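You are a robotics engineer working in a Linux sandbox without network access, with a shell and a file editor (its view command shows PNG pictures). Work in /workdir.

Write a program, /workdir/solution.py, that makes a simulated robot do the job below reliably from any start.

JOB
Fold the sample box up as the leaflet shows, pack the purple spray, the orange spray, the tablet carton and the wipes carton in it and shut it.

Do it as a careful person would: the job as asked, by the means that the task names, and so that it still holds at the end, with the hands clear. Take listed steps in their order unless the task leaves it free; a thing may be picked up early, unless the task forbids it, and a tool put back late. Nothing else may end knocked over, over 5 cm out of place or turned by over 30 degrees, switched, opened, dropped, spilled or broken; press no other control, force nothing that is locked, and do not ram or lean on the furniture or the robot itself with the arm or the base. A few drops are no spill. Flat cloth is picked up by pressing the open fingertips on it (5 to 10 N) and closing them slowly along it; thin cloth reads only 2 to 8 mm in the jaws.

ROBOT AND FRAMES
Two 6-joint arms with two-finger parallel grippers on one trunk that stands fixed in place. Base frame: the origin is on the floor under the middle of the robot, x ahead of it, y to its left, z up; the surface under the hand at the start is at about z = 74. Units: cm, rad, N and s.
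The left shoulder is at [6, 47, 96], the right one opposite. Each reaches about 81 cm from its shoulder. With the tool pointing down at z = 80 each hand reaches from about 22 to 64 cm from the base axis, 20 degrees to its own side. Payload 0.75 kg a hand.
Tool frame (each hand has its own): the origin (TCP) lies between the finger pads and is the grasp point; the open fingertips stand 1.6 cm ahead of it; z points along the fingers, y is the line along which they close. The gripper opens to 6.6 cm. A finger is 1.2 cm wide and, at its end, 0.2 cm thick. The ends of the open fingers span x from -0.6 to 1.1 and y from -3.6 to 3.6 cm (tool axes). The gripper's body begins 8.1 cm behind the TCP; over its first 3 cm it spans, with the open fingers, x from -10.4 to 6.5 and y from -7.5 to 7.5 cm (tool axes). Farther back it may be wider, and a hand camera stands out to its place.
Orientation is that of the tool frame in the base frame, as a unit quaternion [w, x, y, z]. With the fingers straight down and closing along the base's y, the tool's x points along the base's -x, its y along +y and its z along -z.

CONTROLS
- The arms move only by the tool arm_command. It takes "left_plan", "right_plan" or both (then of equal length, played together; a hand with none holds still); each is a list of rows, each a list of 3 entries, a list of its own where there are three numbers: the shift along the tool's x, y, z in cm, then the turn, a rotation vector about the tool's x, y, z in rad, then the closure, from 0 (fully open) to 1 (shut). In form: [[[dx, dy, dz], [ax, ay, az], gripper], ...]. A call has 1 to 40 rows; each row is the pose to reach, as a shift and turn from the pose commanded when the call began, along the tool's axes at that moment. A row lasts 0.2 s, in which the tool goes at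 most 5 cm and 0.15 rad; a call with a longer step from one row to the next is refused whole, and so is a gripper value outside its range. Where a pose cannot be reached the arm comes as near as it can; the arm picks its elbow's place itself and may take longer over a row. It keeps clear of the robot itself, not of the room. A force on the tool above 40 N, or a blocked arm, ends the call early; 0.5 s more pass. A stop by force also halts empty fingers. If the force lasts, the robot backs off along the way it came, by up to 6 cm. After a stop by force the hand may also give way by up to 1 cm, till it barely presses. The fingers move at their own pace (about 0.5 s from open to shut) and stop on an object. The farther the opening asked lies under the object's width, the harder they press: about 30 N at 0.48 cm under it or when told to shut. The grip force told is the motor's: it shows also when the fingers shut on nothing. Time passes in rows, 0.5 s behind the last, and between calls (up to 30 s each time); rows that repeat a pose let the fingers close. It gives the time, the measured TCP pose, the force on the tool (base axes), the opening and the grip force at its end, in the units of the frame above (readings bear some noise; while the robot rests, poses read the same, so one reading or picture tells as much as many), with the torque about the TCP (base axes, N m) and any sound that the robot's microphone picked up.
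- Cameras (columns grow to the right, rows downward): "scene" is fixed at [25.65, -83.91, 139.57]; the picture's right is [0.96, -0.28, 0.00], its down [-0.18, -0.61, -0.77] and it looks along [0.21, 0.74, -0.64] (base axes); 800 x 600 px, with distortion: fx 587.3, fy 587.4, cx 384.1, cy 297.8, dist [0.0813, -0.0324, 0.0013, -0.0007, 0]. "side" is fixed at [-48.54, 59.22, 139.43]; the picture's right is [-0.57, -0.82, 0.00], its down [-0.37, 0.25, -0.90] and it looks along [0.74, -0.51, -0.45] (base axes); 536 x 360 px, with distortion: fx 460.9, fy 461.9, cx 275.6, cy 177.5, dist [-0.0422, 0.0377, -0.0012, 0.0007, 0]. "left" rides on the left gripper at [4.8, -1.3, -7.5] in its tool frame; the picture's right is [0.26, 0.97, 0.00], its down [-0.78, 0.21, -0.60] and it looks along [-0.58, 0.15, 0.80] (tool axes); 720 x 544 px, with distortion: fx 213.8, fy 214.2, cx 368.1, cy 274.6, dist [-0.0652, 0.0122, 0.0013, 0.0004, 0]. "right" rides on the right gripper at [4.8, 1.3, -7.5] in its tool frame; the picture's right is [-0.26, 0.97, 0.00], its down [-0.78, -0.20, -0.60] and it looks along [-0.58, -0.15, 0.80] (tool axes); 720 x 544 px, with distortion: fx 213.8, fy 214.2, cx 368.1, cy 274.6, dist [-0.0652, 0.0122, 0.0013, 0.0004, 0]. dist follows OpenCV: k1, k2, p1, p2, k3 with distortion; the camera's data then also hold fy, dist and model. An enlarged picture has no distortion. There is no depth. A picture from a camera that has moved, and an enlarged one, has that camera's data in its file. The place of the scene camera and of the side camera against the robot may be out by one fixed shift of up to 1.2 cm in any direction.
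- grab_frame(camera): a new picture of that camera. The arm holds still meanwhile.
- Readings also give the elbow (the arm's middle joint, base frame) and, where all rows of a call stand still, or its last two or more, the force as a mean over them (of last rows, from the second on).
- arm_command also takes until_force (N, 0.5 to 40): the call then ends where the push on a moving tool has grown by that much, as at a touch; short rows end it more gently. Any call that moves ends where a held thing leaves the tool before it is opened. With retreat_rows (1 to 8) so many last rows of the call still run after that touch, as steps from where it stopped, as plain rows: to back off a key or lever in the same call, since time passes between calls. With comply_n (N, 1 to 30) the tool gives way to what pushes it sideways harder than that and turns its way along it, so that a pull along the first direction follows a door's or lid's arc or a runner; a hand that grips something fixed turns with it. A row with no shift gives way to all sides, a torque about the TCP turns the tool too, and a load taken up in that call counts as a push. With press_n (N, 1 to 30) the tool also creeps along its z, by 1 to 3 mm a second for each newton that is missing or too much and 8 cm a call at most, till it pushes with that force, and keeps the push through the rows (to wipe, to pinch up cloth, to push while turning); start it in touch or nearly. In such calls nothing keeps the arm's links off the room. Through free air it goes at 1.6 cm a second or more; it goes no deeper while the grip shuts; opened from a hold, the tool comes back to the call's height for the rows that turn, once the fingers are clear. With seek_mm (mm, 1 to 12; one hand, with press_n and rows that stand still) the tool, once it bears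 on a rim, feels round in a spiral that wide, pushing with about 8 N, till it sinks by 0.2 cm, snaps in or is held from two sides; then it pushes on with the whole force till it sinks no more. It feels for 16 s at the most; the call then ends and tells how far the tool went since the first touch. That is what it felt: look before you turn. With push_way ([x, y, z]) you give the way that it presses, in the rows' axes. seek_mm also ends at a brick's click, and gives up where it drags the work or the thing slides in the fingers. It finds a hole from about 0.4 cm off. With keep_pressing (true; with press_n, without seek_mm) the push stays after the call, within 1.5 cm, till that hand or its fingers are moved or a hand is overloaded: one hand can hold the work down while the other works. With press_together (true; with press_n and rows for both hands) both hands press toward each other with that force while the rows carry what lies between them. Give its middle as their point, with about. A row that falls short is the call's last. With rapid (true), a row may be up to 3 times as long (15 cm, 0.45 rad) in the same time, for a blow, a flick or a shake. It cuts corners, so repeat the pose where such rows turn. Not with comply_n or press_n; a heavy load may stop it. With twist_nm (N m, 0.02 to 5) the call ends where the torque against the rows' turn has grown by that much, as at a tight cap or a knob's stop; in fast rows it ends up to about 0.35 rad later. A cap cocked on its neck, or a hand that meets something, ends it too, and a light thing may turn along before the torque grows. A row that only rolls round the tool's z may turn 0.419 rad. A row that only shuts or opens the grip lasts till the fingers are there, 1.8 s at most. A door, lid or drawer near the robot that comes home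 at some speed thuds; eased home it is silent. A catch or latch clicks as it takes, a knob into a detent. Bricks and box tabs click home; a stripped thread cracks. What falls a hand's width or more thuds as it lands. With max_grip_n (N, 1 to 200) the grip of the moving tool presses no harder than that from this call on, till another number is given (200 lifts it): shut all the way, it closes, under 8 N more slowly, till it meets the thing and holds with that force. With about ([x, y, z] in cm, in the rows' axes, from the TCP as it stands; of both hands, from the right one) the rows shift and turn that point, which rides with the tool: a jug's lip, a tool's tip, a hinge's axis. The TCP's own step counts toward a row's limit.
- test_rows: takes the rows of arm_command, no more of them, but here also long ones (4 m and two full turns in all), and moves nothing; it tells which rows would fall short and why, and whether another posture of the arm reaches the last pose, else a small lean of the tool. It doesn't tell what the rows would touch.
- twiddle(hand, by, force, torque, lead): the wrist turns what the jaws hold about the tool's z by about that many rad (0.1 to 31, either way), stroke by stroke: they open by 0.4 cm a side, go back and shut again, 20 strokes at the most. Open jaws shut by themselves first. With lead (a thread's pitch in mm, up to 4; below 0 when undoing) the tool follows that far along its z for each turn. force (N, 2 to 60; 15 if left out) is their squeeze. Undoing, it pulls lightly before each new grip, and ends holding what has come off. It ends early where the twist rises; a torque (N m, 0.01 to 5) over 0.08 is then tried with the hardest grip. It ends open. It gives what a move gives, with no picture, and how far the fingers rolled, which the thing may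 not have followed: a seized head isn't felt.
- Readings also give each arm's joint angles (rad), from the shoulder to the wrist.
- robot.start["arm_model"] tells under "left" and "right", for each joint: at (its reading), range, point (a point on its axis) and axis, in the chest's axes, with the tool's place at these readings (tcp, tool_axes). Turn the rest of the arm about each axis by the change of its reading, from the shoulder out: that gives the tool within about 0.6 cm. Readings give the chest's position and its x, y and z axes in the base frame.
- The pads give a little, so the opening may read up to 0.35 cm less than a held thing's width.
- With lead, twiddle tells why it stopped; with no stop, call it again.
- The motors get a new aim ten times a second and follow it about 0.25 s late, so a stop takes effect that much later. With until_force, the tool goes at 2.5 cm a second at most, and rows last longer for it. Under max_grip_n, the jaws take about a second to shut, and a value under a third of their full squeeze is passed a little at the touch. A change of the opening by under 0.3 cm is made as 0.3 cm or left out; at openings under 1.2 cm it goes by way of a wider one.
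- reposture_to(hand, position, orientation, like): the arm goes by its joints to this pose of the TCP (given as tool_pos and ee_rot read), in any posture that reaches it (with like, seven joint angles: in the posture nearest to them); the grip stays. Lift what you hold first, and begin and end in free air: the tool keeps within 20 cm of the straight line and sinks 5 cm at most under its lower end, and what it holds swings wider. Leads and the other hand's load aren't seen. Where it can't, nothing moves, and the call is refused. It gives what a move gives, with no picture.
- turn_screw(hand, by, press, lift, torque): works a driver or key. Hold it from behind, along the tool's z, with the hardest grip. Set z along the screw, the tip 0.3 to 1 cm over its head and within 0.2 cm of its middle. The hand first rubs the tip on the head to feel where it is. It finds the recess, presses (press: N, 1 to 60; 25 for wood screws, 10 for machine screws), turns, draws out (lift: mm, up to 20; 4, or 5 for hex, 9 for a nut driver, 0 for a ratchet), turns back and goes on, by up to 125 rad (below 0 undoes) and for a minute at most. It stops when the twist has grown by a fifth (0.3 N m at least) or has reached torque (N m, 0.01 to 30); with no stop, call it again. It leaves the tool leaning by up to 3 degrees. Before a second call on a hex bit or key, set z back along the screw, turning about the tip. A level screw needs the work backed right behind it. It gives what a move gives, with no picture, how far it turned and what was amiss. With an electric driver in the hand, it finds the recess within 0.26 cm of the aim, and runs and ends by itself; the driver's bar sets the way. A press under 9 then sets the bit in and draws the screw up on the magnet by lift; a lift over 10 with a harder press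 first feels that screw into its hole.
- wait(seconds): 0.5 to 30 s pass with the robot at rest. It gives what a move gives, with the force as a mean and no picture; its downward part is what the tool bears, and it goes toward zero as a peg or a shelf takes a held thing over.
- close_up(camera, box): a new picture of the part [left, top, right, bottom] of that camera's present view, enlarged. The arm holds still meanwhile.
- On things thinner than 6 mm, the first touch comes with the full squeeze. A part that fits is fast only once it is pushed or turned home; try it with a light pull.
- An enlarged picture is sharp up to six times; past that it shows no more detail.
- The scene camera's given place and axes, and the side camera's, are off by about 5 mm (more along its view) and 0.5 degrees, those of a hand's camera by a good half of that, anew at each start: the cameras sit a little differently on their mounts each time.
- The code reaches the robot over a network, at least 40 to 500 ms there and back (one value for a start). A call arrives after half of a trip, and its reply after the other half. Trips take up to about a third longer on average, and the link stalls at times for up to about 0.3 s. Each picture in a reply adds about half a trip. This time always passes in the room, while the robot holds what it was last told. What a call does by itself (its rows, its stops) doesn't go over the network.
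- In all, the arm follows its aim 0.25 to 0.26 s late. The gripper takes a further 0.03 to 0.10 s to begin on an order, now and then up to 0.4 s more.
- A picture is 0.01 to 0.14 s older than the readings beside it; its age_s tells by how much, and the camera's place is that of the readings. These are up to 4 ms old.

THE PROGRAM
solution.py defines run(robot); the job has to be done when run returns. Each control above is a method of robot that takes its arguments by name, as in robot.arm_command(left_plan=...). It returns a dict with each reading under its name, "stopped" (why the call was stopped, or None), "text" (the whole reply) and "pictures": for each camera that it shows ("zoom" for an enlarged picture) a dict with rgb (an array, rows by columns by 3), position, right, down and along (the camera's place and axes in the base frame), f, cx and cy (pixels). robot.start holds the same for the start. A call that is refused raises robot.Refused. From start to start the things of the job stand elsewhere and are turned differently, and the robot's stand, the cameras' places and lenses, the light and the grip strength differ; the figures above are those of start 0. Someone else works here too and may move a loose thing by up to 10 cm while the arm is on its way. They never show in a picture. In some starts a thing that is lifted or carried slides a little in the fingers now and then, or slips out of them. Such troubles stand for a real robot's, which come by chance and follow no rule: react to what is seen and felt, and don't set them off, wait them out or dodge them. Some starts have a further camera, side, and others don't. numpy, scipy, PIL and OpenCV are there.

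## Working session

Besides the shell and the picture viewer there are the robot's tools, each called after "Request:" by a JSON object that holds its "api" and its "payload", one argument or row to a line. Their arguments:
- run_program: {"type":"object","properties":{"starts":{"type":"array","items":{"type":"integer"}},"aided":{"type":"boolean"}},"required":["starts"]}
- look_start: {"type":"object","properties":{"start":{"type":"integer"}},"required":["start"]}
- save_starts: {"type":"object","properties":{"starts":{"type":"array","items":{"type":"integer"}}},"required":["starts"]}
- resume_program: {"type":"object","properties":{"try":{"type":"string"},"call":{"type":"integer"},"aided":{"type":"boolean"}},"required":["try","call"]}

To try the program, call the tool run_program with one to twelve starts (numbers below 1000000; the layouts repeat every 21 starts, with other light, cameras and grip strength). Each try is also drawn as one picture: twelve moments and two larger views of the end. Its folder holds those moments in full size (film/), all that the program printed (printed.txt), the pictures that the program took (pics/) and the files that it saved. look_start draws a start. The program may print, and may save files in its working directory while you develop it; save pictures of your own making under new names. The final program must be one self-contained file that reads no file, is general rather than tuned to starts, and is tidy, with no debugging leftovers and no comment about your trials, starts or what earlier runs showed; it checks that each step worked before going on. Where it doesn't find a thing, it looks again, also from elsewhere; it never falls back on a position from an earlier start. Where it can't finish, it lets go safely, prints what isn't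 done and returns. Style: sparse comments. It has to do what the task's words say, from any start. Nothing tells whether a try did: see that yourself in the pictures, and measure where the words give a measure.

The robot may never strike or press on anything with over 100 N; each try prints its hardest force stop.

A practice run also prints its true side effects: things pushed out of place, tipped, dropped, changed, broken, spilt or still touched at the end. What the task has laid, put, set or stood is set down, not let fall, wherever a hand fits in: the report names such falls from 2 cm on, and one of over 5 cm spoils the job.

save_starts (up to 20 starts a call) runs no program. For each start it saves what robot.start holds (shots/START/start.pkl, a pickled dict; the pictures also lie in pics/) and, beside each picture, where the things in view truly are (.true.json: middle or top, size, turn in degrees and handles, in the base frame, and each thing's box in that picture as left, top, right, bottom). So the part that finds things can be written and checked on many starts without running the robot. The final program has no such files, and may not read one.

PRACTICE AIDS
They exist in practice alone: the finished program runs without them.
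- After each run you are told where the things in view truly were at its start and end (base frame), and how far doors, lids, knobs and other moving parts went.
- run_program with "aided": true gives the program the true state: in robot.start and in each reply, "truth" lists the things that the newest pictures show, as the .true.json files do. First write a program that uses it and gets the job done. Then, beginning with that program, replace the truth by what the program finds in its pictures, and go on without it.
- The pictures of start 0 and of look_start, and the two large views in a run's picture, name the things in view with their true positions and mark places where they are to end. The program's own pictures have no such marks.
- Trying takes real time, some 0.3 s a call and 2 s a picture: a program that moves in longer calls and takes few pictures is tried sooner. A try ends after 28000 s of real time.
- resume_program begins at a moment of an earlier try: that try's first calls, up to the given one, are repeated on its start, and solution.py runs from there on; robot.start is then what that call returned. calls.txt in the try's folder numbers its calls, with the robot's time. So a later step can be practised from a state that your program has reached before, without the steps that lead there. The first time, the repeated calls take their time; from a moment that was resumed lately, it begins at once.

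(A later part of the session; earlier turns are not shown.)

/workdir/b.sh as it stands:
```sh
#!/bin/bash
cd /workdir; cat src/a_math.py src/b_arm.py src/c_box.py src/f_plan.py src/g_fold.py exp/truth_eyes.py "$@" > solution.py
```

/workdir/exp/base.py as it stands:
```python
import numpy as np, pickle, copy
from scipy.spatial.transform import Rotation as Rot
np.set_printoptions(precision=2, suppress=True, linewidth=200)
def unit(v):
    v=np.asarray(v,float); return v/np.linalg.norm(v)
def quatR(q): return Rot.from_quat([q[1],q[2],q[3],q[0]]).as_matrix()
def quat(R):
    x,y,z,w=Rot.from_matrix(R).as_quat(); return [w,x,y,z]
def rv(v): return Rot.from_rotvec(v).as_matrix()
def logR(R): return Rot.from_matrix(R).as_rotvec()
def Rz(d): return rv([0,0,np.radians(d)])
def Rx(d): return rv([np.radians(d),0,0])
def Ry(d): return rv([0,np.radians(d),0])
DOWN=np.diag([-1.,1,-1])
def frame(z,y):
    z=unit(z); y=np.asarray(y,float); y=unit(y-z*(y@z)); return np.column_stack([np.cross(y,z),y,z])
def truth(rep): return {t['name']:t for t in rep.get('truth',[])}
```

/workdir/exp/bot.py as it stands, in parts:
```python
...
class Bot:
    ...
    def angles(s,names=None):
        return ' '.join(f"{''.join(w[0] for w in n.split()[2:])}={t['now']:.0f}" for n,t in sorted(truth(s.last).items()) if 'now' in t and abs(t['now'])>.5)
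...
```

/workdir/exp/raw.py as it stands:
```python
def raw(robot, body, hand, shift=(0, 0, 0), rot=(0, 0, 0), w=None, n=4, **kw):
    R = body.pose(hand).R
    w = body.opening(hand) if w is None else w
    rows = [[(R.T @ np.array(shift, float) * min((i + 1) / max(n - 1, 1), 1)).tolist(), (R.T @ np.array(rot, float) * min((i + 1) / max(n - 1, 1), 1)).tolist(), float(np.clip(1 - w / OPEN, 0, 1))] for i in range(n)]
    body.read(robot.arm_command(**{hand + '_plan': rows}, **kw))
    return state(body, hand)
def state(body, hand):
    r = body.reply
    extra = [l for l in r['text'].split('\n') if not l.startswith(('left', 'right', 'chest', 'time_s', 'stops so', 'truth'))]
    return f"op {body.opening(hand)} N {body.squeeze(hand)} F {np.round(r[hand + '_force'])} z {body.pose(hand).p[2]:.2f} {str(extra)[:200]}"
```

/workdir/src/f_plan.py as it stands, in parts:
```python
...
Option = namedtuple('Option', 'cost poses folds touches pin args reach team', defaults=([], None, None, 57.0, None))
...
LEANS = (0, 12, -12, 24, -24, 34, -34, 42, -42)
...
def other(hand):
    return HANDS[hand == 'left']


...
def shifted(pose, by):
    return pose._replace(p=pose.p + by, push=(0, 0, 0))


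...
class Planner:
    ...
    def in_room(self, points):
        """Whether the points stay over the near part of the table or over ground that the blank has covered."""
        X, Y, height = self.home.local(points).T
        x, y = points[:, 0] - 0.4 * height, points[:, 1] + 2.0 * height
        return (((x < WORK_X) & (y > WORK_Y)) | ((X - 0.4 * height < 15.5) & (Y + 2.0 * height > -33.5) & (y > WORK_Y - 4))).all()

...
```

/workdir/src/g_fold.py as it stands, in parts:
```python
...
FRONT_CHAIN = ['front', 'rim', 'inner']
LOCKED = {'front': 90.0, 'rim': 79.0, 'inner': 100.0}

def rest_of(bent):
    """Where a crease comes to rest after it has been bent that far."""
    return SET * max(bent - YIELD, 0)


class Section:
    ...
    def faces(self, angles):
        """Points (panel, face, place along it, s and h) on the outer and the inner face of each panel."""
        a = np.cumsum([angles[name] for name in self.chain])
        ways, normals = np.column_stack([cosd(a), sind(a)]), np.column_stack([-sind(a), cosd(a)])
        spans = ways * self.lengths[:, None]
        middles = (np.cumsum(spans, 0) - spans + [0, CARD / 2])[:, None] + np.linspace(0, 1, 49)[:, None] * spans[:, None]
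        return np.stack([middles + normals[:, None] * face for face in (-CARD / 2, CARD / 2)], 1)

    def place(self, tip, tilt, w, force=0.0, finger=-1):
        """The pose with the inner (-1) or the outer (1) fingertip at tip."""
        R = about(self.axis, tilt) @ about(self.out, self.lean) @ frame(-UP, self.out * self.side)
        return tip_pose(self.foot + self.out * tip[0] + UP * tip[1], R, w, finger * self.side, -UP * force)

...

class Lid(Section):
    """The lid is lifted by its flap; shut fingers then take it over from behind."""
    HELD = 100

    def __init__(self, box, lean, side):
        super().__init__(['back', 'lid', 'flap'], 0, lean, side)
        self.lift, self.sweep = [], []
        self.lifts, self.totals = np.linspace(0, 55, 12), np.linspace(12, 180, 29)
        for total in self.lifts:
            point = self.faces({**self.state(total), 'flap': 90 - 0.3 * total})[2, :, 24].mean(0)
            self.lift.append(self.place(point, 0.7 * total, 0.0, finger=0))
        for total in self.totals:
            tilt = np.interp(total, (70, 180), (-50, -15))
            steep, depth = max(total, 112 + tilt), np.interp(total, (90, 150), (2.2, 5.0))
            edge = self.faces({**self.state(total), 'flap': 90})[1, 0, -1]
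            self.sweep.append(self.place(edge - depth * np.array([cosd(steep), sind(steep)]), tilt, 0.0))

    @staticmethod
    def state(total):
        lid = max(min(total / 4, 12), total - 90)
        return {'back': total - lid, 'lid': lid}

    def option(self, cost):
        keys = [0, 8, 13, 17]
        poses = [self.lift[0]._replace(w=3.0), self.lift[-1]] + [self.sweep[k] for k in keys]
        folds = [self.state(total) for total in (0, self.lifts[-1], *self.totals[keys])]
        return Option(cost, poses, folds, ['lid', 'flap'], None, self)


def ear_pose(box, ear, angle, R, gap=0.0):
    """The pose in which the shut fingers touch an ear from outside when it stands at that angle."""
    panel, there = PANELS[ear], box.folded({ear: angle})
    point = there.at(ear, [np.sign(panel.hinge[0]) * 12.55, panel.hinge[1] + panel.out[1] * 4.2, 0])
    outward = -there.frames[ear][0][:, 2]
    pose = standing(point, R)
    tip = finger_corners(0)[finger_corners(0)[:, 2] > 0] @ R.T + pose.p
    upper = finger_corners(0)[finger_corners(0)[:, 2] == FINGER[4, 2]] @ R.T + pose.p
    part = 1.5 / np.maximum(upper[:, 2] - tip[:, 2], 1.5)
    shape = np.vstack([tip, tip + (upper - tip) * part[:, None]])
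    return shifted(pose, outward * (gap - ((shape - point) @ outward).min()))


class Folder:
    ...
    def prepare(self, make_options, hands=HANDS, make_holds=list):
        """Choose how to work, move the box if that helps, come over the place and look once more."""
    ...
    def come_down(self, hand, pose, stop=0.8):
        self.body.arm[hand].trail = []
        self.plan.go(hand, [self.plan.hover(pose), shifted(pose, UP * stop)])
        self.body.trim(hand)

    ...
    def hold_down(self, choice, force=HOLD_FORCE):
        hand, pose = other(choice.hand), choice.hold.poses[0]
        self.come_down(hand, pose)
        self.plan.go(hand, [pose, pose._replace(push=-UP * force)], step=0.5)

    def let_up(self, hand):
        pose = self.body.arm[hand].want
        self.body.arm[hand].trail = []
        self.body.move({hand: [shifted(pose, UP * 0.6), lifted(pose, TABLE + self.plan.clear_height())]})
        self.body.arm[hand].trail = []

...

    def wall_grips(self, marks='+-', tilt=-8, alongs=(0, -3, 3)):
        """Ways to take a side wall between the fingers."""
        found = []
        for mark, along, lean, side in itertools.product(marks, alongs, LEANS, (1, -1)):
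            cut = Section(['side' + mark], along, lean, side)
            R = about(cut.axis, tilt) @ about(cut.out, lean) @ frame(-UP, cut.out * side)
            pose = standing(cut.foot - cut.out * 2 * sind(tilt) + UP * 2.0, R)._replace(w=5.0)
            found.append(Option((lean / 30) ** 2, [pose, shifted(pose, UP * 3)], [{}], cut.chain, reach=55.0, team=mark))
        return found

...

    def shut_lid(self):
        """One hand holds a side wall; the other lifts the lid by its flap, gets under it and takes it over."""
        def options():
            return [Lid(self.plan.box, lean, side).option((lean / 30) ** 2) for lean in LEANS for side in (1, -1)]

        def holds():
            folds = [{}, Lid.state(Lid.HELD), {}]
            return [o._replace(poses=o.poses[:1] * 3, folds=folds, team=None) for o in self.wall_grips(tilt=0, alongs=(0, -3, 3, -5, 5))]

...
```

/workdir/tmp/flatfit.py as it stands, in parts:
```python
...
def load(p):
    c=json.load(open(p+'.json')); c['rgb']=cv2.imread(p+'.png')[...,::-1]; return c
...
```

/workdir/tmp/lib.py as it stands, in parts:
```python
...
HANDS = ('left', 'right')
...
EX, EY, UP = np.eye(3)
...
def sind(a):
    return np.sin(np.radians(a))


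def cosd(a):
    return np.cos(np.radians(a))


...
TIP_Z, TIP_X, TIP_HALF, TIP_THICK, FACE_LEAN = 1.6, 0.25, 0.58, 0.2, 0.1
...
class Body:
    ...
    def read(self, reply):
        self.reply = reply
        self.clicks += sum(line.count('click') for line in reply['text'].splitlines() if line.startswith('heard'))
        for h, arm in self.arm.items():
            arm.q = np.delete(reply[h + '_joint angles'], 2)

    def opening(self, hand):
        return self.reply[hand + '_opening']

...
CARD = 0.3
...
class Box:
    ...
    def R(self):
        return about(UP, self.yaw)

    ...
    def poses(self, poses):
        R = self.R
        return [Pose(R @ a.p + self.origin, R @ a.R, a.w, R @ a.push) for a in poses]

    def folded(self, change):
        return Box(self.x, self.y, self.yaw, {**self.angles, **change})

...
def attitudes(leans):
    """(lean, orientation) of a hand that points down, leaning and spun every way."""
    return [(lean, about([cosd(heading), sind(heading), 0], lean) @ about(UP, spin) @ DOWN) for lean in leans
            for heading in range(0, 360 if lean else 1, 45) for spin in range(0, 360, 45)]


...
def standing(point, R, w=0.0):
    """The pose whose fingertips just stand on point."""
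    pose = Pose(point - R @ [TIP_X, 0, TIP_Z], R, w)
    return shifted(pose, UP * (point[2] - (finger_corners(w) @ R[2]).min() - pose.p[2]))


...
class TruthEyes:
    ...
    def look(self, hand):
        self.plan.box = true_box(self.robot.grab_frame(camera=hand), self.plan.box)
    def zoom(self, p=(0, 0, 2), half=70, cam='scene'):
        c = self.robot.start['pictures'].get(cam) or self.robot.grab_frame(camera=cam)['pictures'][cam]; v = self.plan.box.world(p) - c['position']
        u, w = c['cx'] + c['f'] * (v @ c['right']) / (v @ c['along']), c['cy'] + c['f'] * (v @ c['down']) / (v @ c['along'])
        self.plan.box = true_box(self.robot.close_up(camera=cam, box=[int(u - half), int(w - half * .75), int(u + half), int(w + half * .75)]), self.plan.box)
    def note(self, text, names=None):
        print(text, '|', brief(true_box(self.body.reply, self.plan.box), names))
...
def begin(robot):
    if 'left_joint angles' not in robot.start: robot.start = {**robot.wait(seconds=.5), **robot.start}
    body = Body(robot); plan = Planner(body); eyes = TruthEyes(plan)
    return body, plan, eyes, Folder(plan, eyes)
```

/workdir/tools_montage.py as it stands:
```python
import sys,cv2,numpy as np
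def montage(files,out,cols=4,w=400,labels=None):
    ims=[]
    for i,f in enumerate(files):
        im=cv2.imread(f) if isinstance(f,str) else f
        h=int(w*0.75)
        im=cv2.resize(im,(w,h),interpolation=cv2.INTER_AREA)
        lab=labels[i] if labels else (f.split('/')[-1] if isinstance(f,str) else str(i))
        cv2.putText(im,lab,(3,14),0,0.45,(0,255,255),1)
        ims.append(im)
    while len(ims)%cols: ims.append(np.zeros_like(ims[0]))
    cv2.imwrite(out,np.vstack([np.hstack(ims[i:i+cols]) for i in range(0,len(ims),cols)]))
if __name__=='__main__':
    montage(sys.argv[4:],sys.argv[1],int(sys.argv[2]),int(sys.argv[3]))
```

Request:
{"api": "resume_program", "payload": {
  "try": "041_start9",
  "call": 399,
  "aided": true
}}

```text
start 9: the program crashed; ended at 848 s after 253 calls; force stops 2, the hardest at 56 N; side effects: sample box right side is still touched; tee pile is still touched; picture: runs/048_start9/film.png
truly, at the start (base frame, cm): sample box middle [38.3, -8.9, 74.1], turned 176.0 degrees; purple spray middle [27.6, 26.2, 76.1], turned -92.0 degrees; sample box inside top [38.3, -9.1, 74.3], turned 176.0 degrees; orange spray middle [27.4, 19.8, 76.1], turned -92.0 degrees; tablet carton middle [50.3, 14.1, 75.1], turned 4.0 degrees; wipes carton middle [51.7, 25.2, 75.0], turned 37.0 degrees; bottle rest middle [27.4, 23.0, 74.6], turned -92.0 degrees; sample box right side middle [26.3, -8.1, 74.1], turned to 0.0 degrees (shut 90.0, open 0.0); sample box right front ear middle [27.0, 2.6, 74.1], turned to -0.0 degrees (shut 90.0, open 0.0); sample box inner wall middle [39.4, 7.0, 74.1], turned to 0.0 degrees (shut 90.0, open 0.0); sample box right back ear middle [25.6, -18.6, 74.1], turned to 0.0 degrees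 (shut 90.0, open 0.0); sample box front wall middle [39.0, 1.6, 74.1], turned to -0.0 degrees (shut 90.0, open 0.0); sample box wall top middle [39.2, 4.4, 74.1], turned to -0.0 degrees (shut 90.0, open 0.0); sample box back wall middle [37.6, -19.5, 74.1], turned to -0.0 degrees (shut 90.0, open 0.0); sample box left side middle [50.3, -9.7, 74.1], turned to 0.0 degrees (shut 90.0, open 0.0); sample box right lid wing middle [25.9, -29.1, 74.1], turned to 0.0 degrees (shut 90.0, open 0.0)
truly, at the end (base frame, cm): sample box middle [39.9, -6.8, 74.1], turned 175.0 degrees; purple spray middle [27.6, 26.2, 76.1], turned -92.0 degrees; sample box inside top [39.9, -7.0, 74.3], turned 175.0 degrees; orange spray middle [27.4, 19.8, 76.1], turned -92.0 degrees; tablet carton middle [50.3, 14.1, 75.1], turned 4.0 degrees; wipes carton middle [51.7, 25.2, 75.0], turned 37.0 degrees; sample box right side middle [30.3, -5.9, 76.6], turned to 89.1 degrees (shut 90.0, open 0.0); sample box lid flap middle [37.4, -34.7, 79.4], turned to 78.1 degrees (shut 90.0, open 0.0); sample box right front ear middle [33.9, 1.6, 76.6], turned to 89.6 degrees (shut 90.0, open 0.0); sample box inner wall middle [40.6, 0.6, 76.7], turned to 99.7 degrees (shut 90.0, open 0.0); sample box wall top middle [40.6, 1.0, 79.0], turned to 79.3 degrees (shut 90.0, open 0.0); sample box front wall middle [40.7, 1.3, 76.6], turned to 89.5 degrees (shut 90.0, open 0.0); sample box lid middle [38.1, -27.2, 75.9], turned to 8.2 degrees (shut 90.0, open 0.0); sample box right back ear middle [32.2, -14.5, 76.6], turned to 78.9 degrees (shut 90.0, open 0.0); sample box left lid wing middle [47.3, -28.0, 77.8], turned to 87.9 degrees (shut 90.0, open 0.0); sample box right lid wing middle [28.8, -26.3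, 77.8], turned to 86.4 degrees (shut 90.0, open 0.0)
truly, parts that move: sample box right side turns from 90 (shut) to 0 (open) degrees: 0 at the start, 0 to 90.1 on the way, 89.1 at the end; sample box right front ear turns from 90 (shut) to 0 (open) degrees: -0 at the start, -0 to 89.7 on the way, 89.6 at the end; sample box inner wall turns from 90 (shut) to 0 (open) degrees: 0 at the start, 0 to 110.7 on the way, 99.7 at the end; sample box right back ear turns from 90 (shut) to 0 (open) degrees: 0 at the start, 0 to 80.5 on the way, 78.9 at the end; sample box front wall turns from 90 (shut) to 0 (open) degrees: -0 at the start, -0 to 90.5 on the way, 89.5 at the end; sample box wall top turns from 90 (shut) to 0 (open) degrees: -0 at the start, -0 to 79.8 on the way, 79.3 at the end; sample box back wall turns from 90 (shut) to 0 (open) degrees: -0 at the start, -0.6 to -0 on the way, -0 at the end; sample box left side turns from 90 (shut) to 0 (open) degrees: 0 at the start, 0 to 89.4 on the way, 89.4 at the end
open 2 | (37.7,-7.0,-3) front=90 rim=79 inner=100
right lean -12 plan 77 6/6.1/7N 8/4.11/0N 8/3.66/0N 8/3.63/0N | (37.3,-7.1,-3) wing+=8
a move was stopped: stopped in row 2 (right hand): the force on the tool passed its limit at 43 N (the readings are from after the stop); the commanded pose is now the measured one
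right lean -12 plan 129 20/6.03/6N 41/4.92/7N 50/4.11/8N 68/3.77/5N | (36.2,-7.0,-4) wing+=33
right lean -12 plan 159 162/0.93(1.11)/0N | (36.1,-6.9,-4) wing+=88
right lean 12 plan 77 6/5.77/6N 26/5.59/13N 45/5.25/8N 68/4.66/6N | (39.2,-8.4,-5) wing-=32
right lean 12 plan 159 161/0.89(1.09)/0N | (39.5,-8.3,-5) wing-=86
right lean 0 plan 75 8/5.92/8N 30/5.7/13N 46/5.44/7N 71/4.77/6N | (39.6,-8.1,-5) flap=33
right lean 0 plan 159 158/0.78(1.12)/1N | (39.8,-7.4,-5) flap=84
right lean 0 plan 167 167/0.78(1.02)/0N | (40.0,-6.8,-5) flap=92
  lifted lean -12 | (40.0,-6.8,-5) back=-0 lid=34 flap=67 rear ear+=78 rear ear-=80 wing+=88 wing-=86
  let go | (40.0,-6.8,-5) back=-0 lid=8 flap=78 rear ear+=78 rear ear-=79 wing+=88 wing-=86
Traceback (most recent call last):
  File "solution.py", line 1163, in run
    f.shut_lid()
    ~~~~~~~~~~^^
  File "solution.py", line 1083, in shut_lid
    go(hand, [shifted(lid.lift[-4]._replace(w=4.0), UP * 5), shifted(lid.sweep[0], UP * 9 - EY * 4), shifted(lid.sweep[0], -EY * 4), lid.sweep[0]])
    ~~^^^^^^^^^^^^^^^^^^^^^^^^^^^^^^^^^^^^^^^^^^^^^^^^^^^^^^^^^^^^^^^^^^^^^^^^^^^^^^^^^^^^^^^^^^^^^^^^^^^^^^^^^^^^^^^^^^^^^^^^^^^^^^^^^^^^^^^^^^^^^
  File "solution.py", line 578, in go
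    self.body.move({hand: self.box.poses(poses)}, **options)
    ~~~~~~~~~~~~~~^^^^^^^^^^^^^^^^^^^^^^^^^^^^^^^^^^^^^^^^^^
  File "solution.py", line 231, in move
    self.send({h: aims[h][:n] for h in ways}, options)
    ~~~~~~~~~^^^^^^^^^^^^^^^^^^^^^^^^^^^^^^^^^^^^^^^^^
  File "solution.py", line 254, in send
    raise Stopped(f"a move was stopped: {self.reply['stopped']}")
<run_path>.Stopped: a move was stopped: stopped in row 26 (right hand): the force on the tool passed its limit at 56 N (the readings are from after the stop); the commanded pose is now the measured one
```

View /workdir/runs/048_start9/film.png

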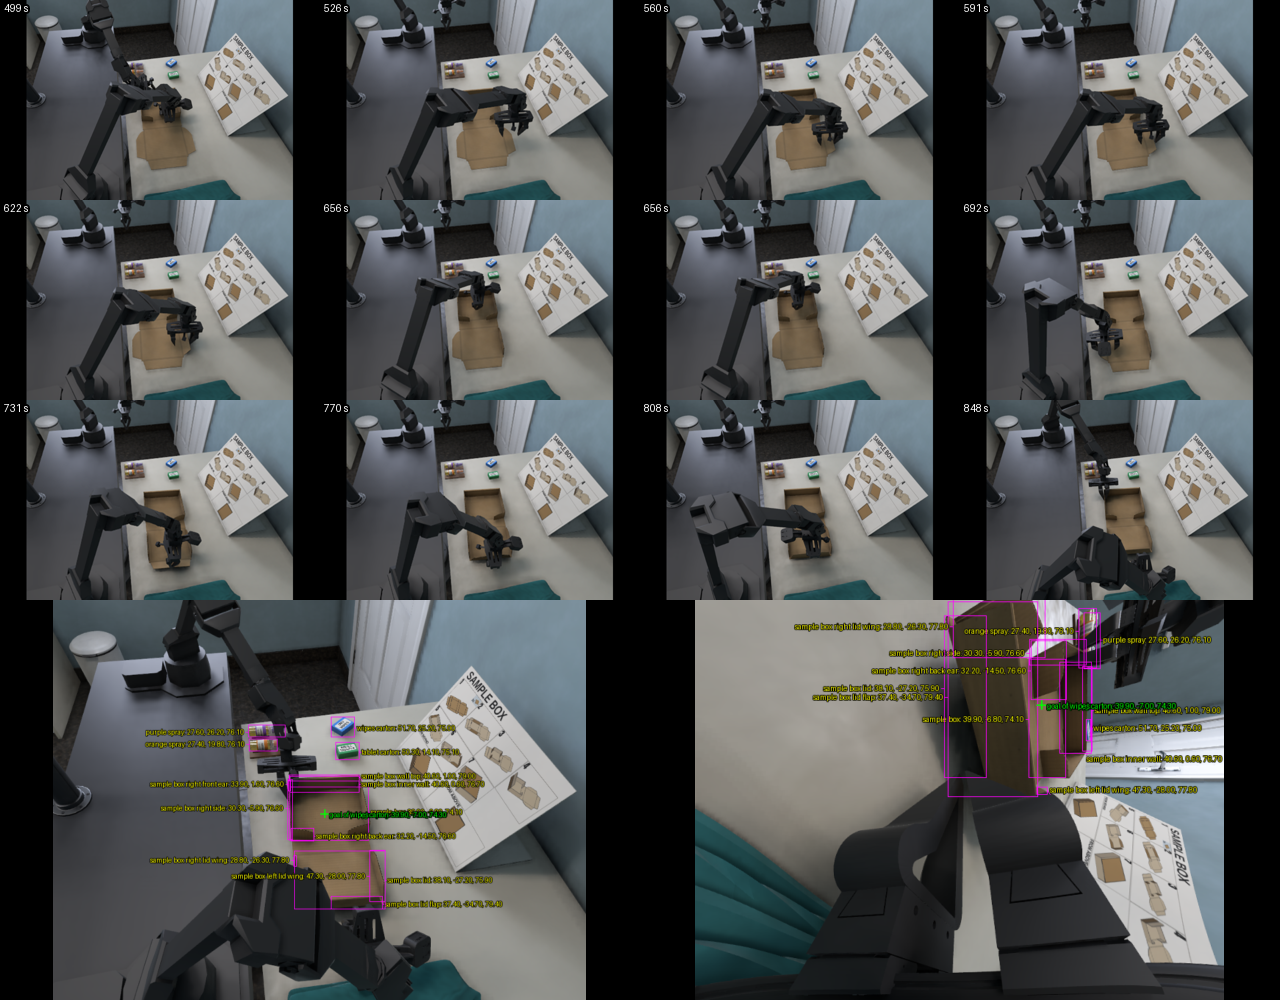

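```bash
cd /workdir && cat > tmp/lay2.py <<'E'
import json,glob
for n in range(20):
    T={}
    for f in glob.glob(f'shots/{n}/pics/000_*.true.json'):
        for t in json.load(open(f))['things']: T[t['name']]=t
    b=T['sample box']
    out=[f"{n}: box {b['centre'][0]:.0f},{b['centre'][1]:.0f},{(b['yaw'])%360-180:.0f}"]
    for k,t in T.items():
        if k.startswith('sample box') or any(x in k for x in('spray','carton','bottle rest')): continue
        c=t.get('centre') or t.get('top'); s=t.get('size')
        out.append(f"{k[-12:]} {c[0]:.0f},{c[1]:.0f},{c[2]:.0f} {[round(x) for x in s] if s else ''} {t.get('yaw',0):.0f}")
    print(' | '.join(out))
E
python3 tmp/lay2.py
```

```text
0: box 43,-14,-15
1: box 42,-8,-5
2: box 45,-5,2
3: box 45,-18,2
4: box 45,-3,-9
5: box 46,-3,22
6: box 48,-7,15
7: box 42,-10,7
8: box 44,-7,-19
9: box 38,-9,-4
10: box 44,-10,25
11: box 46,-11,26
12: box 43,-13,14
13: box 43,-9,-27
14: box 42,-19,-11
15: box 36,-4,-28
16: box 41,-4,-4
17: box 40,-8,-26
18: box 46,-5,11
19: box 35,-7,31
```

```bash
cd /workdir
python3 - <<'E'
p='src/g_fold.py'; s=open(p).read()
a=s.index("class Lid(Section):"); b=s.index("def ear_pose(")
s=s[:a]+'''def lid_state(total):
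    lid = max(min(total / 4, 12), total - 90)
    return {'back': total - lid, 'lid': lid}


class Lift(Section):
    """The hand takes the tuck flap and lifts the lid by it."""
    TOTAL = 68

    def __init__(self, box, lean, side):
        super().__init__(['back', 'lid', 'flap'], 0, lean, side)
        start, end = box.angles, {**lid_state(self.TOTAL), 'flap': box.angles['flap'] - 20}
        self.states = [{name: start[name] + (end[name] - start[name]) * f for name in end} for f in np.linspace(0, 1, 13)]
        self.poses = [self.place(self.faces(state)[2, :, 26].mean(0), np.clip(sum(state.values()) - 90, -20, 46), 0.0, finger=0)
                      for state in self.states]

    def option(self, cost):
        keys = [0, 6, 12, 9]
        return Option(cost, [self.poses[k]._replace(w=3.0) for k in keys], [self.states[k] for k in keys], ['flap'], None, self)


class Push(Section):
    """Shut fingers take the lid over from behind, sliding toward its hinge."""
    HELD = 100

    def __init__(self, box, lean, side, tilt):
        super().__init__(['back', 'lid'], 0, lean, side)
        self.tilt, start = tilt, box.angles['back'] + box.angles['lid']
        self.totals = np.linspace(start, 180, int((180 - start) / 6) + 2)
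        self.states = [{name: box.angles[name] for name in self.chain}] + [lid_state(total) for total in self.totals[1:]]
        self.poses = []
        for total, state in zip(self.totals, self.states):
            lean = np.interp(total, (70, 180), (tilt, -10))
            steep, depth = max(total, 112 + lean), np.interp(total, (60, 150), (2.2, 5.0))
            tip = self.faces(state)[1, 0, -1] - depth * np.array([cosd(steep), sind(steep)])
            self.poses.append(self.place(tip, lean, 0.0))
        self.first = shifted(self.poses[0], self.out * 2.5)

    def option(self, cost):
        keys = [0, *np.searchsorted(self.totals, (75, self.HELD, 140)), -1]
        return Option(cost, [self.first] + [self.poses[k] for k in keys], [{}] + [self.states[k] for k in keys],
                      ['lid', 'flap'], None, self)


'''+s[b:]
a=s.index("    def shut_lid(self):")
s=s[:a]+'''    def lid_holds(self, total):
        """Ways to hold a side wall down while the lid comes that far over, the farther back the better."""
        return [grip._replace(cost=grip.cost + grip.poses[0].p[1] / 3, poses=[grip.poses[0]._replace(w=3.0)] * 3,
                              folds=[{}, lid_state(total), {}], team=None)
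                for grip in self.wall_grips(tilt=0, alongs=(0, -2, 2, -4, 4), height=3.0)]

    def hold_wall(self, choice):
        hand, grip = other(choice.hand), choice.hold.poses[0]
        shut = grip._replace(w=0.0)
        self.come_down(hand, grip)
        self.plan.go(hand, [grip, shut, shut, shut._replace(push=-UP * 18)], max_grip_n=200)

    def leave_wall(self, choice):
        hand, grip = other(choice.hand), choice.hold.poses[0]
        out = shifted(grip, -grip.R[:, 2] * 5)
        self.plan.go(hand, [grip._replace(w=0.0), grip, grip, out, shifted(out, EY * 9 + UP * 4)])

    def lift_lid(self):
        def options():
            return [Lift(self.plan.box, lean, side).option((lean / 30) ** 2) for lean in LEANS for side in (1, -1)]

        choice = self.prepare(options, HANDS, lambda: self.lid_holds(Lift.TOTAL))
        hand, go = choice.hand, self.plan.go
        lift = Lift(self.plan.box, choice.option.args.lean, choice.option.args.side)
        self.hold_wall(choice)
        self.come_down(hand, lift.poses[0]._replace(w=3.0))
        go(hand, [lift.poses[0]._replace(w=3.0)] + lift.poses[:1] * 3, max_grip_n=20)
        go(hand, lift.poses, step=1.5)
        self.eyes.zoom((0, -10, 5), 100)
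        self.eyes.note(f'  lifted lean {lift.lean} hold {np.round(choice.hold.poses[0].p)}', LID_NAMES)
        loose = lift.poses[7]._replace(w=4.5)
        go(hand, lift.poses[:6:-1] + [loose, loose, shifted(loose, -loose.R[:, 2] * 4)], step=1.5, max_grip_n=200)
        self.plan.box = self.plan.box.folded({'back': rest_of(Lift.TOTAL - 12)})
        self.let_up(hand)
        self.leave_wall(choice)
        self.eyes.look(hand)
        self.eyes.note('lift', LID_NAMES)

    def push_lid(self):
        def options():
            return [Push(self.plan.box, lean, side, tilt).option((lean / 30) ** 2 + (tilt + 50) / 20)
                    for lean in LEANS[:7] for side in (1, -1) for tilt in (-50, -40, -30)]

        choice = self.prepare(options, HANDS, lambda: self.lid_holds(Push.HELD))
        hand, go, chosen = choice.hand, self.plan.go, choice.option.args
        push = Push(self.plan.box, chosen.lean, chosen.side, chosen.tilt)
        self.hold_wall(choice)
        self.come_down(hand, push.first)
        held = np.searchsorted(push.totals, Push.HELD)
        go(hand, [push.first] + push.poses[:held], step=1.5)
        self.eyes.zoom((0, -10, 5), 100)
        self.eyes.note(f'  held {push.totals[held - 1]:.0f} {chosen.lean} {chosen.tilt}', LID_NAMES)
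        self.leave_wall(choice)
        for a in range(held, len(push.poses), 3):
            go(hand, push.poses[a:a + 3], step=1.5)
            self.eyes.zoom((0, -5, 5), 100, 'side')
            self.eyes.note(f'  {push.totals[a:a + 3][-1]:.0f} F {np.round(self.body.reply[hand + "_force"])} {self.body.clicks}', LID_NAMES)
        go(hand, [push.poses[-1]._replace(push=-UP * 15)] * 2)
        self.eyes.zoom((0, 0, 5), 60, 'side')
        self.eyes.note(f'  pressed {self.body.clicks}', LID_NAMES)
        self.plan.box = self.plan.box.folded(lid_state(180))
        self.let_up(hand)
        self.eyes.zoom((0, 0, 5), 60, 'side')
        self.eyes.note('lid', LID_NAMES)
'''
s=s.replace("LOCKED = {","LID_NAMES = ['back', 'lid', 'flap', 'wing+', 'wing-', 'rear ear+', 'rear ear-'] #DEBUG\nLOCKED = {")
s=s.replace("tilt=-8, alongs=(0, -3, 3)):","tilt=-8, alongs=(0, -3, 3), height=2.0):").replace("cut.out * 2 * sind(tilt) + UP * 2.0, R)","cut.out * height * sind(tilt) + UP * height, R)")
open(p,'w').write(s)
p='src/f_plan.py'; s=open(p).read()
s=s.replace("points[:, 1] + 2.0 * height","points[:, 1] + 1.3 * height").replace("Y + 2.0 * height > -33.5","Y + 1.3 * height > -33.5")
open(p,'w').write(s)
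E
cat > exp/m10.py <<'E'
BOX=(40.0,-6.8,-5)
ANGLES={'side+':90,'side-':90,'fore ear+':90,'fore ear-':90,'rear ear+':78,'rear ear-':78,'wing+':88,'wing-':88,'flap':88,**LOCKED}
def run(robot):
    body,plan,eyes,f=begin(robot)
    eyes.look('right'); eyes.note('start')
    f.lift_lid()
    f.push_lid()
E
./b.sh exp/raw.py exp/m10.py; python3 mock.py 9 2>&1 | tail -14 | cut -c1-150; grep -n close_up runs/048_start9/calls.txt
```

```text
start | (38.3,-8.9,-4) flap=88 fore ear+=90 rear ear+=78 wing+=88
  lifted lean 0 hold [-10.  -3.   5.] | (40.0,-6.8,-5) back=0 lid=0 flap=88 rear ear+=78 rear ear-=78 wing+=88 wing-=88
lift | (40.0,-6.8,-5) back=25 lid=0 flap=88 rear ear+=78 rear ear-=78 wing+=88 wing-=88
  held 97 -24 -50 | (35.5,-8.8,-5) back=25 lid=0 flap=88 rear ear+=78 rear ear-=78 wing+=88 wing-=88
  115 F [0 0 0] 0 | (35.5,-8.8,-5) back=25 lid=0 flap=88 rear ear+=78 rear ear-=78 wing+=88 wing-=88
  132 F [0 0 0] 0 | (35.5,-8.8,-5) back=25 lid=0 flap=88 rear ear+=78 rear ear-=78 wing+=88 wing-=88
  150 F [0 0 0] 0 | (35.5,-8.8,-5) back=25 lid=0 flap=88 rear ear+=78 rear ear-=78 wing+=88 wing-=88
  168 F [0 0 0] 0 | (35.5,-8.8,-5) back=25 lid=0 flap=88 rear ear+=78 rear ear-=78 wing+=88 wing-=88
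  180 F [0 0 0] 0 | (35.5,-8.8,-5) back=25 lid=0 flap=88 rear ear+=78 rear ear-=78 wing+=88 wing-=88
  pressed 0 | (35.5,-8.8,-5) back=25 lid=0 flap=88 rear ear+=78 rear ear-=78 wing+=88 wing-=88
lid | (35.5,-8.8,-5) back=90 lid=90 flap=88 rear ear+=78 rear ear-=78 wing+=88 wing-=88
mock ok 119.79999999999998 43
334:334 421.7 s close_up
623:623 808.6 s close_up
```

Request:
{"api": "resume_program", "payload": {
  "try": "048_start9",
  "call": 622,
  "aided": true
}}

```text
start 9: the program crashed; ended at 900 s after 75 calls; force stops 1, the hardest at 43 N; side effects: none; picture: runs/049_start9/film.png
truly, at the start (base frame, cm): sample box middle [38.3, -8.9, 74.1], turned 176.0 degrees; purple spray middle [27.6, 26.2, 76.1], turned -92.0 degrees; sample box inside top [38.3, -9.1, 74.3], turned 176.0 degrees; orange spray middle [27.4, 19.8, 76.1], turned -92.0 degrees; tablet carton middle [50.3, 14.1, 75.1], turned 4.0 degrees; wipes carton middle [51.7, 25.2, 75.0], turned 37.0 degrees; bottle rest middle [27.4, 23.0, 74.6], turned -92.0 degrees; sample box right side middle [26.3, -8.1, 74.1], turned to 0.0 degrees (shut 90.0, open 0.0); sample box right front ear middle [27.0, 2.6, 74.1], turned to -0.0 degrees (shut 90.0, open 0.0); sample box inner wall middle [39.4, 7.0, 74.1], turned to 0.0 degrees (shut 90.0, open 0.0); sample box right back ear middle [25.6, -18.6, 74.1], turned to 0.0 degrees (shut 90.0, open 0.0); sample box front wall middle [39.0, 1.6, 74.1], turned to -0.0 degrees (shut 90.0, open 0.0); sample box wall top middle [39.2, 4.4, 74.1], turned to -0.0 degrees (shut 90.0, open 0.0); sample box back wall middle [37.6, -19.5, 74.1], turned to -0.0 degrees (shut 90.0, open 0.0); sample box left side middle [50.3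, -9.7, 74.1], turned to 0.0 degrees (shut 90.0, open 0.0); sample box right lid wing middle [25.9, -29.1, 74.1], turned to 0.0 degrees (shut 90.0, open 0.0)
truly, at the end (base frame, cm): sample box middle [35.5, 8.3, 74.1], turned -172.0 degrees; purple spray middle [27.6, 26.2, 76.1], turned -92.0 degrees; orange spray middle [27.4, 19.8, 76.1], turned -92.0 degrees; tablet carton middle [50.3, 14.1, 75.1], turned 4.0 degrees; wipes carton middle [51.7, 25.2, 75.0], turned 37.0 degrees; sample box right side middle [25.9, 6.8, 76.6], turned to 88.6 degrees (shut 90.0, open 0.0); sample box right back ear middle [29.7, -1.2, 76.6], turned to 74.8 degrees (shut 90.0, open 0.0); sample box right front ear middle [27.6, 15.0, 76.6], turned to 89.8 degrees (shut 90.0, open 0.0); sample box lid middle [38.1, -9.2, 81.2], turned to 38.1 degrees (shut 90.0, open 0.0); sample box left back ear middle [43.7, 1.0, 76.6], turned to 78.2 degrees (shut 90.0, open 0.0); sample box wall top middle [34.3, 16.0, 79.0], turned to 79.3 degrees (shut 90.0, open 0.0); sample box back wall middle [37.0, -2.1, 74.7], turned to 13.0 degrees (shut 90.0, open 0.0); sample box lid flap middle [38.6, -12.4, 88.3], turned to 93.1 degrees (shut 90.0, open 0.0); sample box right lid wing middle [28.7, -9.4, 82.6], turned to 86.4 degrees (shut 90.0, open 0.0); sample box left lid wing middle [47.1, -6.6, 82.6], turned to 87.8 degrees (shut 90.0, open 0.0); sample box inner wall middle [34.4, 15.6, 76.7], turned to 99.7 degrees (shut 90.0, open 0.0)
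truly, parts that move: sample box right side turns from 90 (shut) to 0 (open) degrees: 0 at the start, 0 to 90.1 on the way, 88.6 at the end; sample box right front ear turns from 90 (shut) to 0 (open) degrees: -0 at the start, -0 to 89.9 on the way, 89.8 at the end; sample box inner wall turns from 90 (shut) to 0 (open) degrees: 0 at the start, 0 to 110.7 on the way, 99.7 at the end; sample box right back ear turns from 90 (shut) to 0 (open) degrees: 0 at the start, 0 to 84.7 on the way, 74.8 at the end; sample box front wall turns from 90 (shut) to 0 (open) degrees: -0 at the start, -0 to 90.5 on the way, 89.5 at the end; sample box wall top turns from 90 (shut) to 0 (open) degrees: -0 at the start, -0 to 79.8 on the way, 79.3 at the end; sample box back wall turns from 90 (shut) to 0 (open) degrees: -0 at the start, -0.6 to 42.2 on the way, 13 at the end; sample box left side turns from 90 (shut) to 0 (open) degrees: 0 at the start, 0 to 89.4 on the way, 88.6 at the end
start | (40.0,-6.8,-5) front=90 rim=79 inner=100 flap=92 side+=90 side-=90 fore ear+=90 fore ear-=90 rear ear+=78 rear ear-=78 wing+=88 wing-=86
  lifted lean 0 hold [-10.  -3.   5.] | (40.1,-6.9,-5) back=42 lid=31 flap=62 rear ear+=78 rear ear-=85 wing+=88 wing-=86
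lift | (40.3,-7.1,-4) back=25 lid=13 flap=77 rear ear+=78 rear ear-=79 wing+=88 wing-=86
  held 96 -24 -40 | (36.3,-10.5,-2) back=11 lid=84 flap=77 rear ear+=78 rear ear-=81 wing+=88 wing-=86
  114 F [-13. -10.   1.] 0 | (35.4,4.2,8) back=11 lid=40 flap=101 rear ear+=78 rear ear-=75 wing+=88 wing-=86
  132 F [-24. -26.  -2.] 0 | (35.5,8.3,8) back=13 lid=38 flap=93 rear ear+=78 rear ear-=75 wing+=88 wing-=86
Traceback (most recent call last):
  File "solution.py", line 1190, in run
    f.push_lid()
    ~~~~~~~~~~^^
  File "solution.py", line 1128, in push_lid
    go(hand, push.poses[a:a + 3], step=1.5)
    ~~^^^^^^^^^^^^^^^^^^^^^^^^^^^^^^^^^^^^^
  File "solution.py", line 578, in go
    self.body.move({hand: self.box.poses(poses)}, **options)
    ~~~~~~~~~~~~~~^^^^^^^^^^^^^^^^^^^^^^^^^^^^^^^^^^^^^^^^^^
  File "solution.py", line 225, in move
    aims = {h: [(*self.arm[h].aim(r), r.w) for r in rows[h] + rows[h][-1:] * (count - len(rows[h]))]
                  ~~~~~~~~~~~~~~~^^^
  File "solution.py", line 157, in aim
    raise Trouble(f'the {self.hand} arm cannot reach {np.round(pose.p)}')
<run_path>.Trouble: the right arm cannot reach [36.  5. 88.]
```

```bash
cd /workdir && ls runs/049_start9/pics/*zoom.png && python3 tools_montage.py tmp/m.png 2 600 $(ls runs/049_start9/pics/*zoom.png | tail -4)
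```

```text
runs/049_start9/pics/694_zoom.png
runs/049_start9/pics/738_zoom.png
runs/049_start9/pics/744_zoom.png
runs/049_start9/pics/749_zoom.png
```

View /workdir/tmp/m.png

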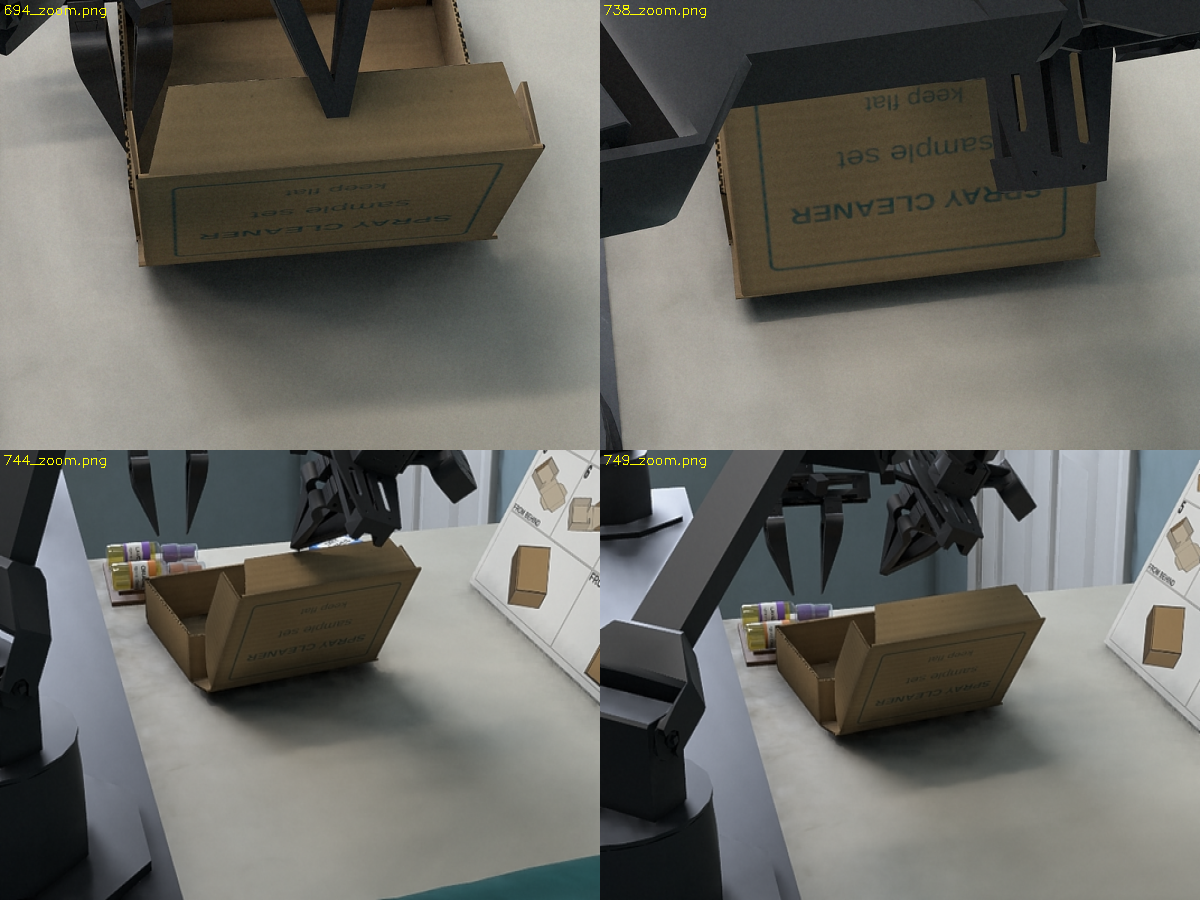

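```bash
cd /workdir
python3 - <<'E'
p='src/g_fold.py'; s=open(p).read()
a=s.index("def lid_state(total):"); b=s.index("def ear_pose(")
s=s[:a]+'''def lid_state(total):
    back = np.interp(total, (0, 40, 100, 125, 160, 168, 180), (0, 30, 90, 90, 82, 82, 90))
    return {'back': back, 'lid': total - back}


class Lift(Section):
    """The hand takes the tuck flap lightly, so that it can pivot in the jaws, and draws the lid up by it."""
    TOTAL, DEPTH = 88, 1.6

    def __init__(self, box, lean, side):
        super().__init__(['back', 'lid', 'flap'], 0, lean, side)
        start, end = box.angles, {'back': self.TOTAL - 8, 'lid': 8, 'flap': box.angles['flap'] - 5}
        self.states = [{name: start[name] + (end[name] - start[name]) * f for name in end} for f in np.linspace(0, 1, 17)]
        self.poses = []
        for state in self.states:
            steep, total = sum(state.values()), state['back'] + state['lid']
            tilt = min(steep - 90, 44)
            tip = self.faces(state)[2, 0, -1] - self.DEPTH * np.array([cosd(steep), sind(steep)])
            pose = self.place(tip, tilt, CARD + self.DEPTH * sind(steep - 90 - tilt) - 2 * TIP_THICK, finger=1)
            self.poses.append(pose._replace(w=0.0, push=4 * (self.out * cosd(total) + UP * sind(total))))

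    def option(self, cost):
        keys = [0, 8, 16, 10]
        return Option(cost, [self.poses[k]._replace(w=3.0) for k in keys], [self.states[k] for k in keys], ['flap'], None, self)


class Push(Section):
    """Shut fingers take the lid over from behind."""
    HELD = 148

    def __init__(self, box, lean, side, tilt):
        super().__init__(['back', 'lid'], 0, lean, side)
        self.tilt, start = tilt, box.angles['back'] + box.angles['lid']
        self.totals = np.linspace(start, 180, int((180 - start) / 4) + 2)
        self.states = [{name: box.angles[name] for name in self.chain}] + [lid_state(total) for total in self.totals[1:]]
        self.poses = []
        for total, state in zip(self.totals, self.states):
            lean = np.interp(total, (70, 180), (tilt, -10))
            steep, depth = max(total, 112 + lean), np.interp(total, (start, 95), (4.2, 3.0))
            tip = self.faces(state)[1, 0, -1] - depth * np.array([cosd(steep), sind(steep)])
            self.poses.append(self.place(tip + [0.2 * sind(steep), 0], lean, 0.0))
        self.first = shifted(self.poses[0], self.out * 2.5)

    def option(self, cost):
        keys = [0, *np.searchsorted(self.totals, (75, 110, self.HELD)), -1]
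        return Option(cost, [self.first] + [self.poses[k] for k in keys], [{}] + [self.states[k] for k in keys],
                      ['lid', 'flap'], None, self)


'''+s[b:]
a=s.index("    def lid_holds(self, total):")
s=s[:a]+'''    def lift_lid(self):
        def options():
            return [Lift(self.plan.box, lean, side).option((lean / 30) ** 2) for lean in LEANS for side in (1, -1)]

        folds = [{}, lid_state(Lift.TOTAL), {}]
        choice = self.prepare(options, HANDS, lambda: self.holds([(0, -2), (0, 0), (-4, -1), (4, -1)], folds))
        hand, go = choice.hand, self.plan.go
        lift = Lift(self.plan.box, choice.option.args.lean, choice.option.args.side)
        self.hold_down(choice)
        grip = shifted(lift.poses[0], 0)
        self.come_down(hand, grip._replace(w=3.0))
        go(hand, [grip._replace(w=3.0)] + [grip] * 5, max_grip_n=9)
        for a in (0, 6, 12):
            go(hand, lift.poses[a:a + 6], step=1.5)
            self.eyes.zoom((0, -10, 5), 100, 'side')
            self.eyes.note(f'  lifted lean {lift.lean} op {self.body.opening(hand)} {lift.states[a:a + 6][-1]["back"]:.0f}', LID_NAMES)
        loose = shifted(lift.poses[10], 0)._replace(w=4.5)
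        go(hand, lift.poses[:9:-1], step=1.5)
        go(hand, [loose, loose, shifted(loose, -loose.R[:, 2] * 4)], step=1.5, max_grip_n=200)
        self.plan.box = self.plan.box.folded({'back': rest_of(Lift.TOTAL - 8)})
        self.let_up(hand)
        self.let_up(other(hand))
        self.eyes.look(hand)
        self.eyes.note('lift', LID_NAMES)

    def push_lid(self):
        def options():
            return [Push(self.plan.box, lean, side, tilt).option((lean / 30) ** 2 + (tilt + 50) / 20)
                    for lean in LEANS[:7] for side in (1, -1) for tilt in (-50, -40, -30)]

        def holds():
            return [Option((lean / 40) ** 2 + abs(x) / 6, [standing(np.array([x, 7.6, 5.2]), R)] * 3, [{}, lid_state(Push.HELD), {}],
                           FRONT_CHAIN + ['fore ear+', 'fore ear-'], reach=55.0)
                    for x in (0, -3, 3) for lean, R in attitudes((32, 44, 54))]

        choice = self.prepare(options, HANDS, holds)
        hand, go, chosen = choice.hand, self.plan.go, choice.option.args
        push = Push(self.plan.box, chosen.lean, chosen.side, chosen.tilt)
        self.hold_down(choice)
        self.come_down(hand, push.first)
        held = np.searchsorted(push.totals, Push.HELD)
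        for part in np.array_split(range(held), 5):
            go(hand, [push.poses[k] for k in part], step=1.5)
            self.eyes.zoom((0, -5, 5), 100, 'side')
            self.eyes.note(f'  held {push.totals[part[-1]]:.0f} {chosen.lean} {chosen.tilt}', LID_NAMES)
        hold = choice.hold.poses[0]
        go(other(hand), [shifted(hold, UP * 0.8), shifted(hold, UP * 3 + EY * 8)])
        for a in range(held, len(push.poses), 2):
            go(hand, push.poses[a:a + 2], step=1.5)
            self.eyes.zoom((0, 0, 5), 60, 'side')
            self.eyes.note(f'  {push.totals[a:a + 2][-1]:.0f} F {np.round(self.body.reply[hand + "_force"])} {self.body.clicks}', LID_NAMES)
        go(hand, [push.poses[-1]._replace(push=-UP * 15)] * 2)
        self.eyes.zoom((0, 0, 5), 60, 'side')
        self.eyes.note(f'  pressed {self.body.clicks}', LID_NAMES)
        self.plan.box = self.plan.box.folded(lid_state(180))
        self.let_up(hand)
        self.eyes.zoom((0, 0, 5), 60, 'side')
        self.eyes.note('lid', LID_NAMES)
'''
s=s.replace(", alongs=(0, -3, 3), height=2.0):","):").replace("itertools.product(marks, alongs, LEANS","itertools.product(marks, (0, -3, 3), LEANS").replace("cut.out * height * sind(tilt) + UP * height, R)","cut.out * 2 * sind(tilt) + UP * 2.0, R)")
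open(p,'w').write(s)
E
./b.sh exp/raw.py exp/m10.py; python3 mock.py 9 2>&1 | tail -19 | cut -c1-100
```

```text
start | (38.3,-8.9,-4) flap=88 fore ear+=90 rear ear+=78 wing+=88
  lifted lean 0 op 0.0 25 | (31.0,-10.8,-5) back=0 lid=0 flap=88 rear ear+=78 rear ear-=78 wing+=88 
  lifted lean 0 op 0.0 55 | (31.0,-10.8,-5) back=0 lid=0 flap=88 rear ear+=78 rear ear-=78 wing+=88 
  lifted lean 0 op 0.0 80 | (31.0,-10.8,-5) back=0 lid=0 flap=88 rear ear+=78 rear ear-=78 wing+=88 
lift | (31.0,-10.8,-5) back=40 lid=0 flap=88 rear ear+=78 rear ear-=78 wing+=88 wing-=88
  held 60 -24 -50 | (31.0,-10.8,-5) back=40 lid=0 flap=88 rear ear+=78 rear ear-=78 wing+=88 wing-=8
  held 84 -24 -50 | (31.0,-10.8,-5) back=40 lid=0 flap=88 rear ear+=78 rear ear-=78 wing+=88 wing-=8
  held 104 -24 -50 | (31.0,-10.8,-5) back=40 lid=0 flap=88 rear ear+=78 rear ear-=78 wing+=88 wing-=
  held 124 -24 -50 | (31.0,-10.8,-5) back=40 lid=0 flap=88 rear ear+=78 rear ear-=78 wing+=88 wing-=
  held 144 -24 -50 | (31.0,-10.8,-5) back=40 lid=0 flap=88 rear ear+=78 rear ear-=78 wing+=88 wing-=
  152 F [0 0 0] 0 | (31.0,-10.8,-5) back=40 lid=0 flap=88 rear ear+=78 rear ear-=78 wing+=88 wing-=8
  160 F [0 0 0] 0 | (31.0,-10.8,-5) back=40 lid=0 flap=88 rear ear+=78 rear ear-=78 wing+=88 wing-=8
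  168 F [0 0 0] 0 | (31.0,-10.8,-5) back=40 lid=0 flap=88 rear ear+=78 rear ear-=78 wing+=88 wing-=8
  176 F [0 0 0] 0 | (31.0,-10.8,-5) back=40 lid=0 flap=88 rear ear+=78 rear ear-=78 wing+=88 wing-=8
  180 F [0 0 0] 0 | (31.0,-10.8,-5) back=40 lid=0 flap=88 rear ear+=78 rear ear-=78 wing+=88 wing-=8
  pressed 0 | (31.0,-10.8,-5) back=40 lid=0 flap=88 rear ear+=78 rear ear-=78 wing+=88 wing-=88
lid | (31.0,-10.8,-5) back=90 lid=90 flap=88 rear ear+=78 rear ear-=78 wing+=88 wing-=88
mock ok 138.80000000000007 53
```

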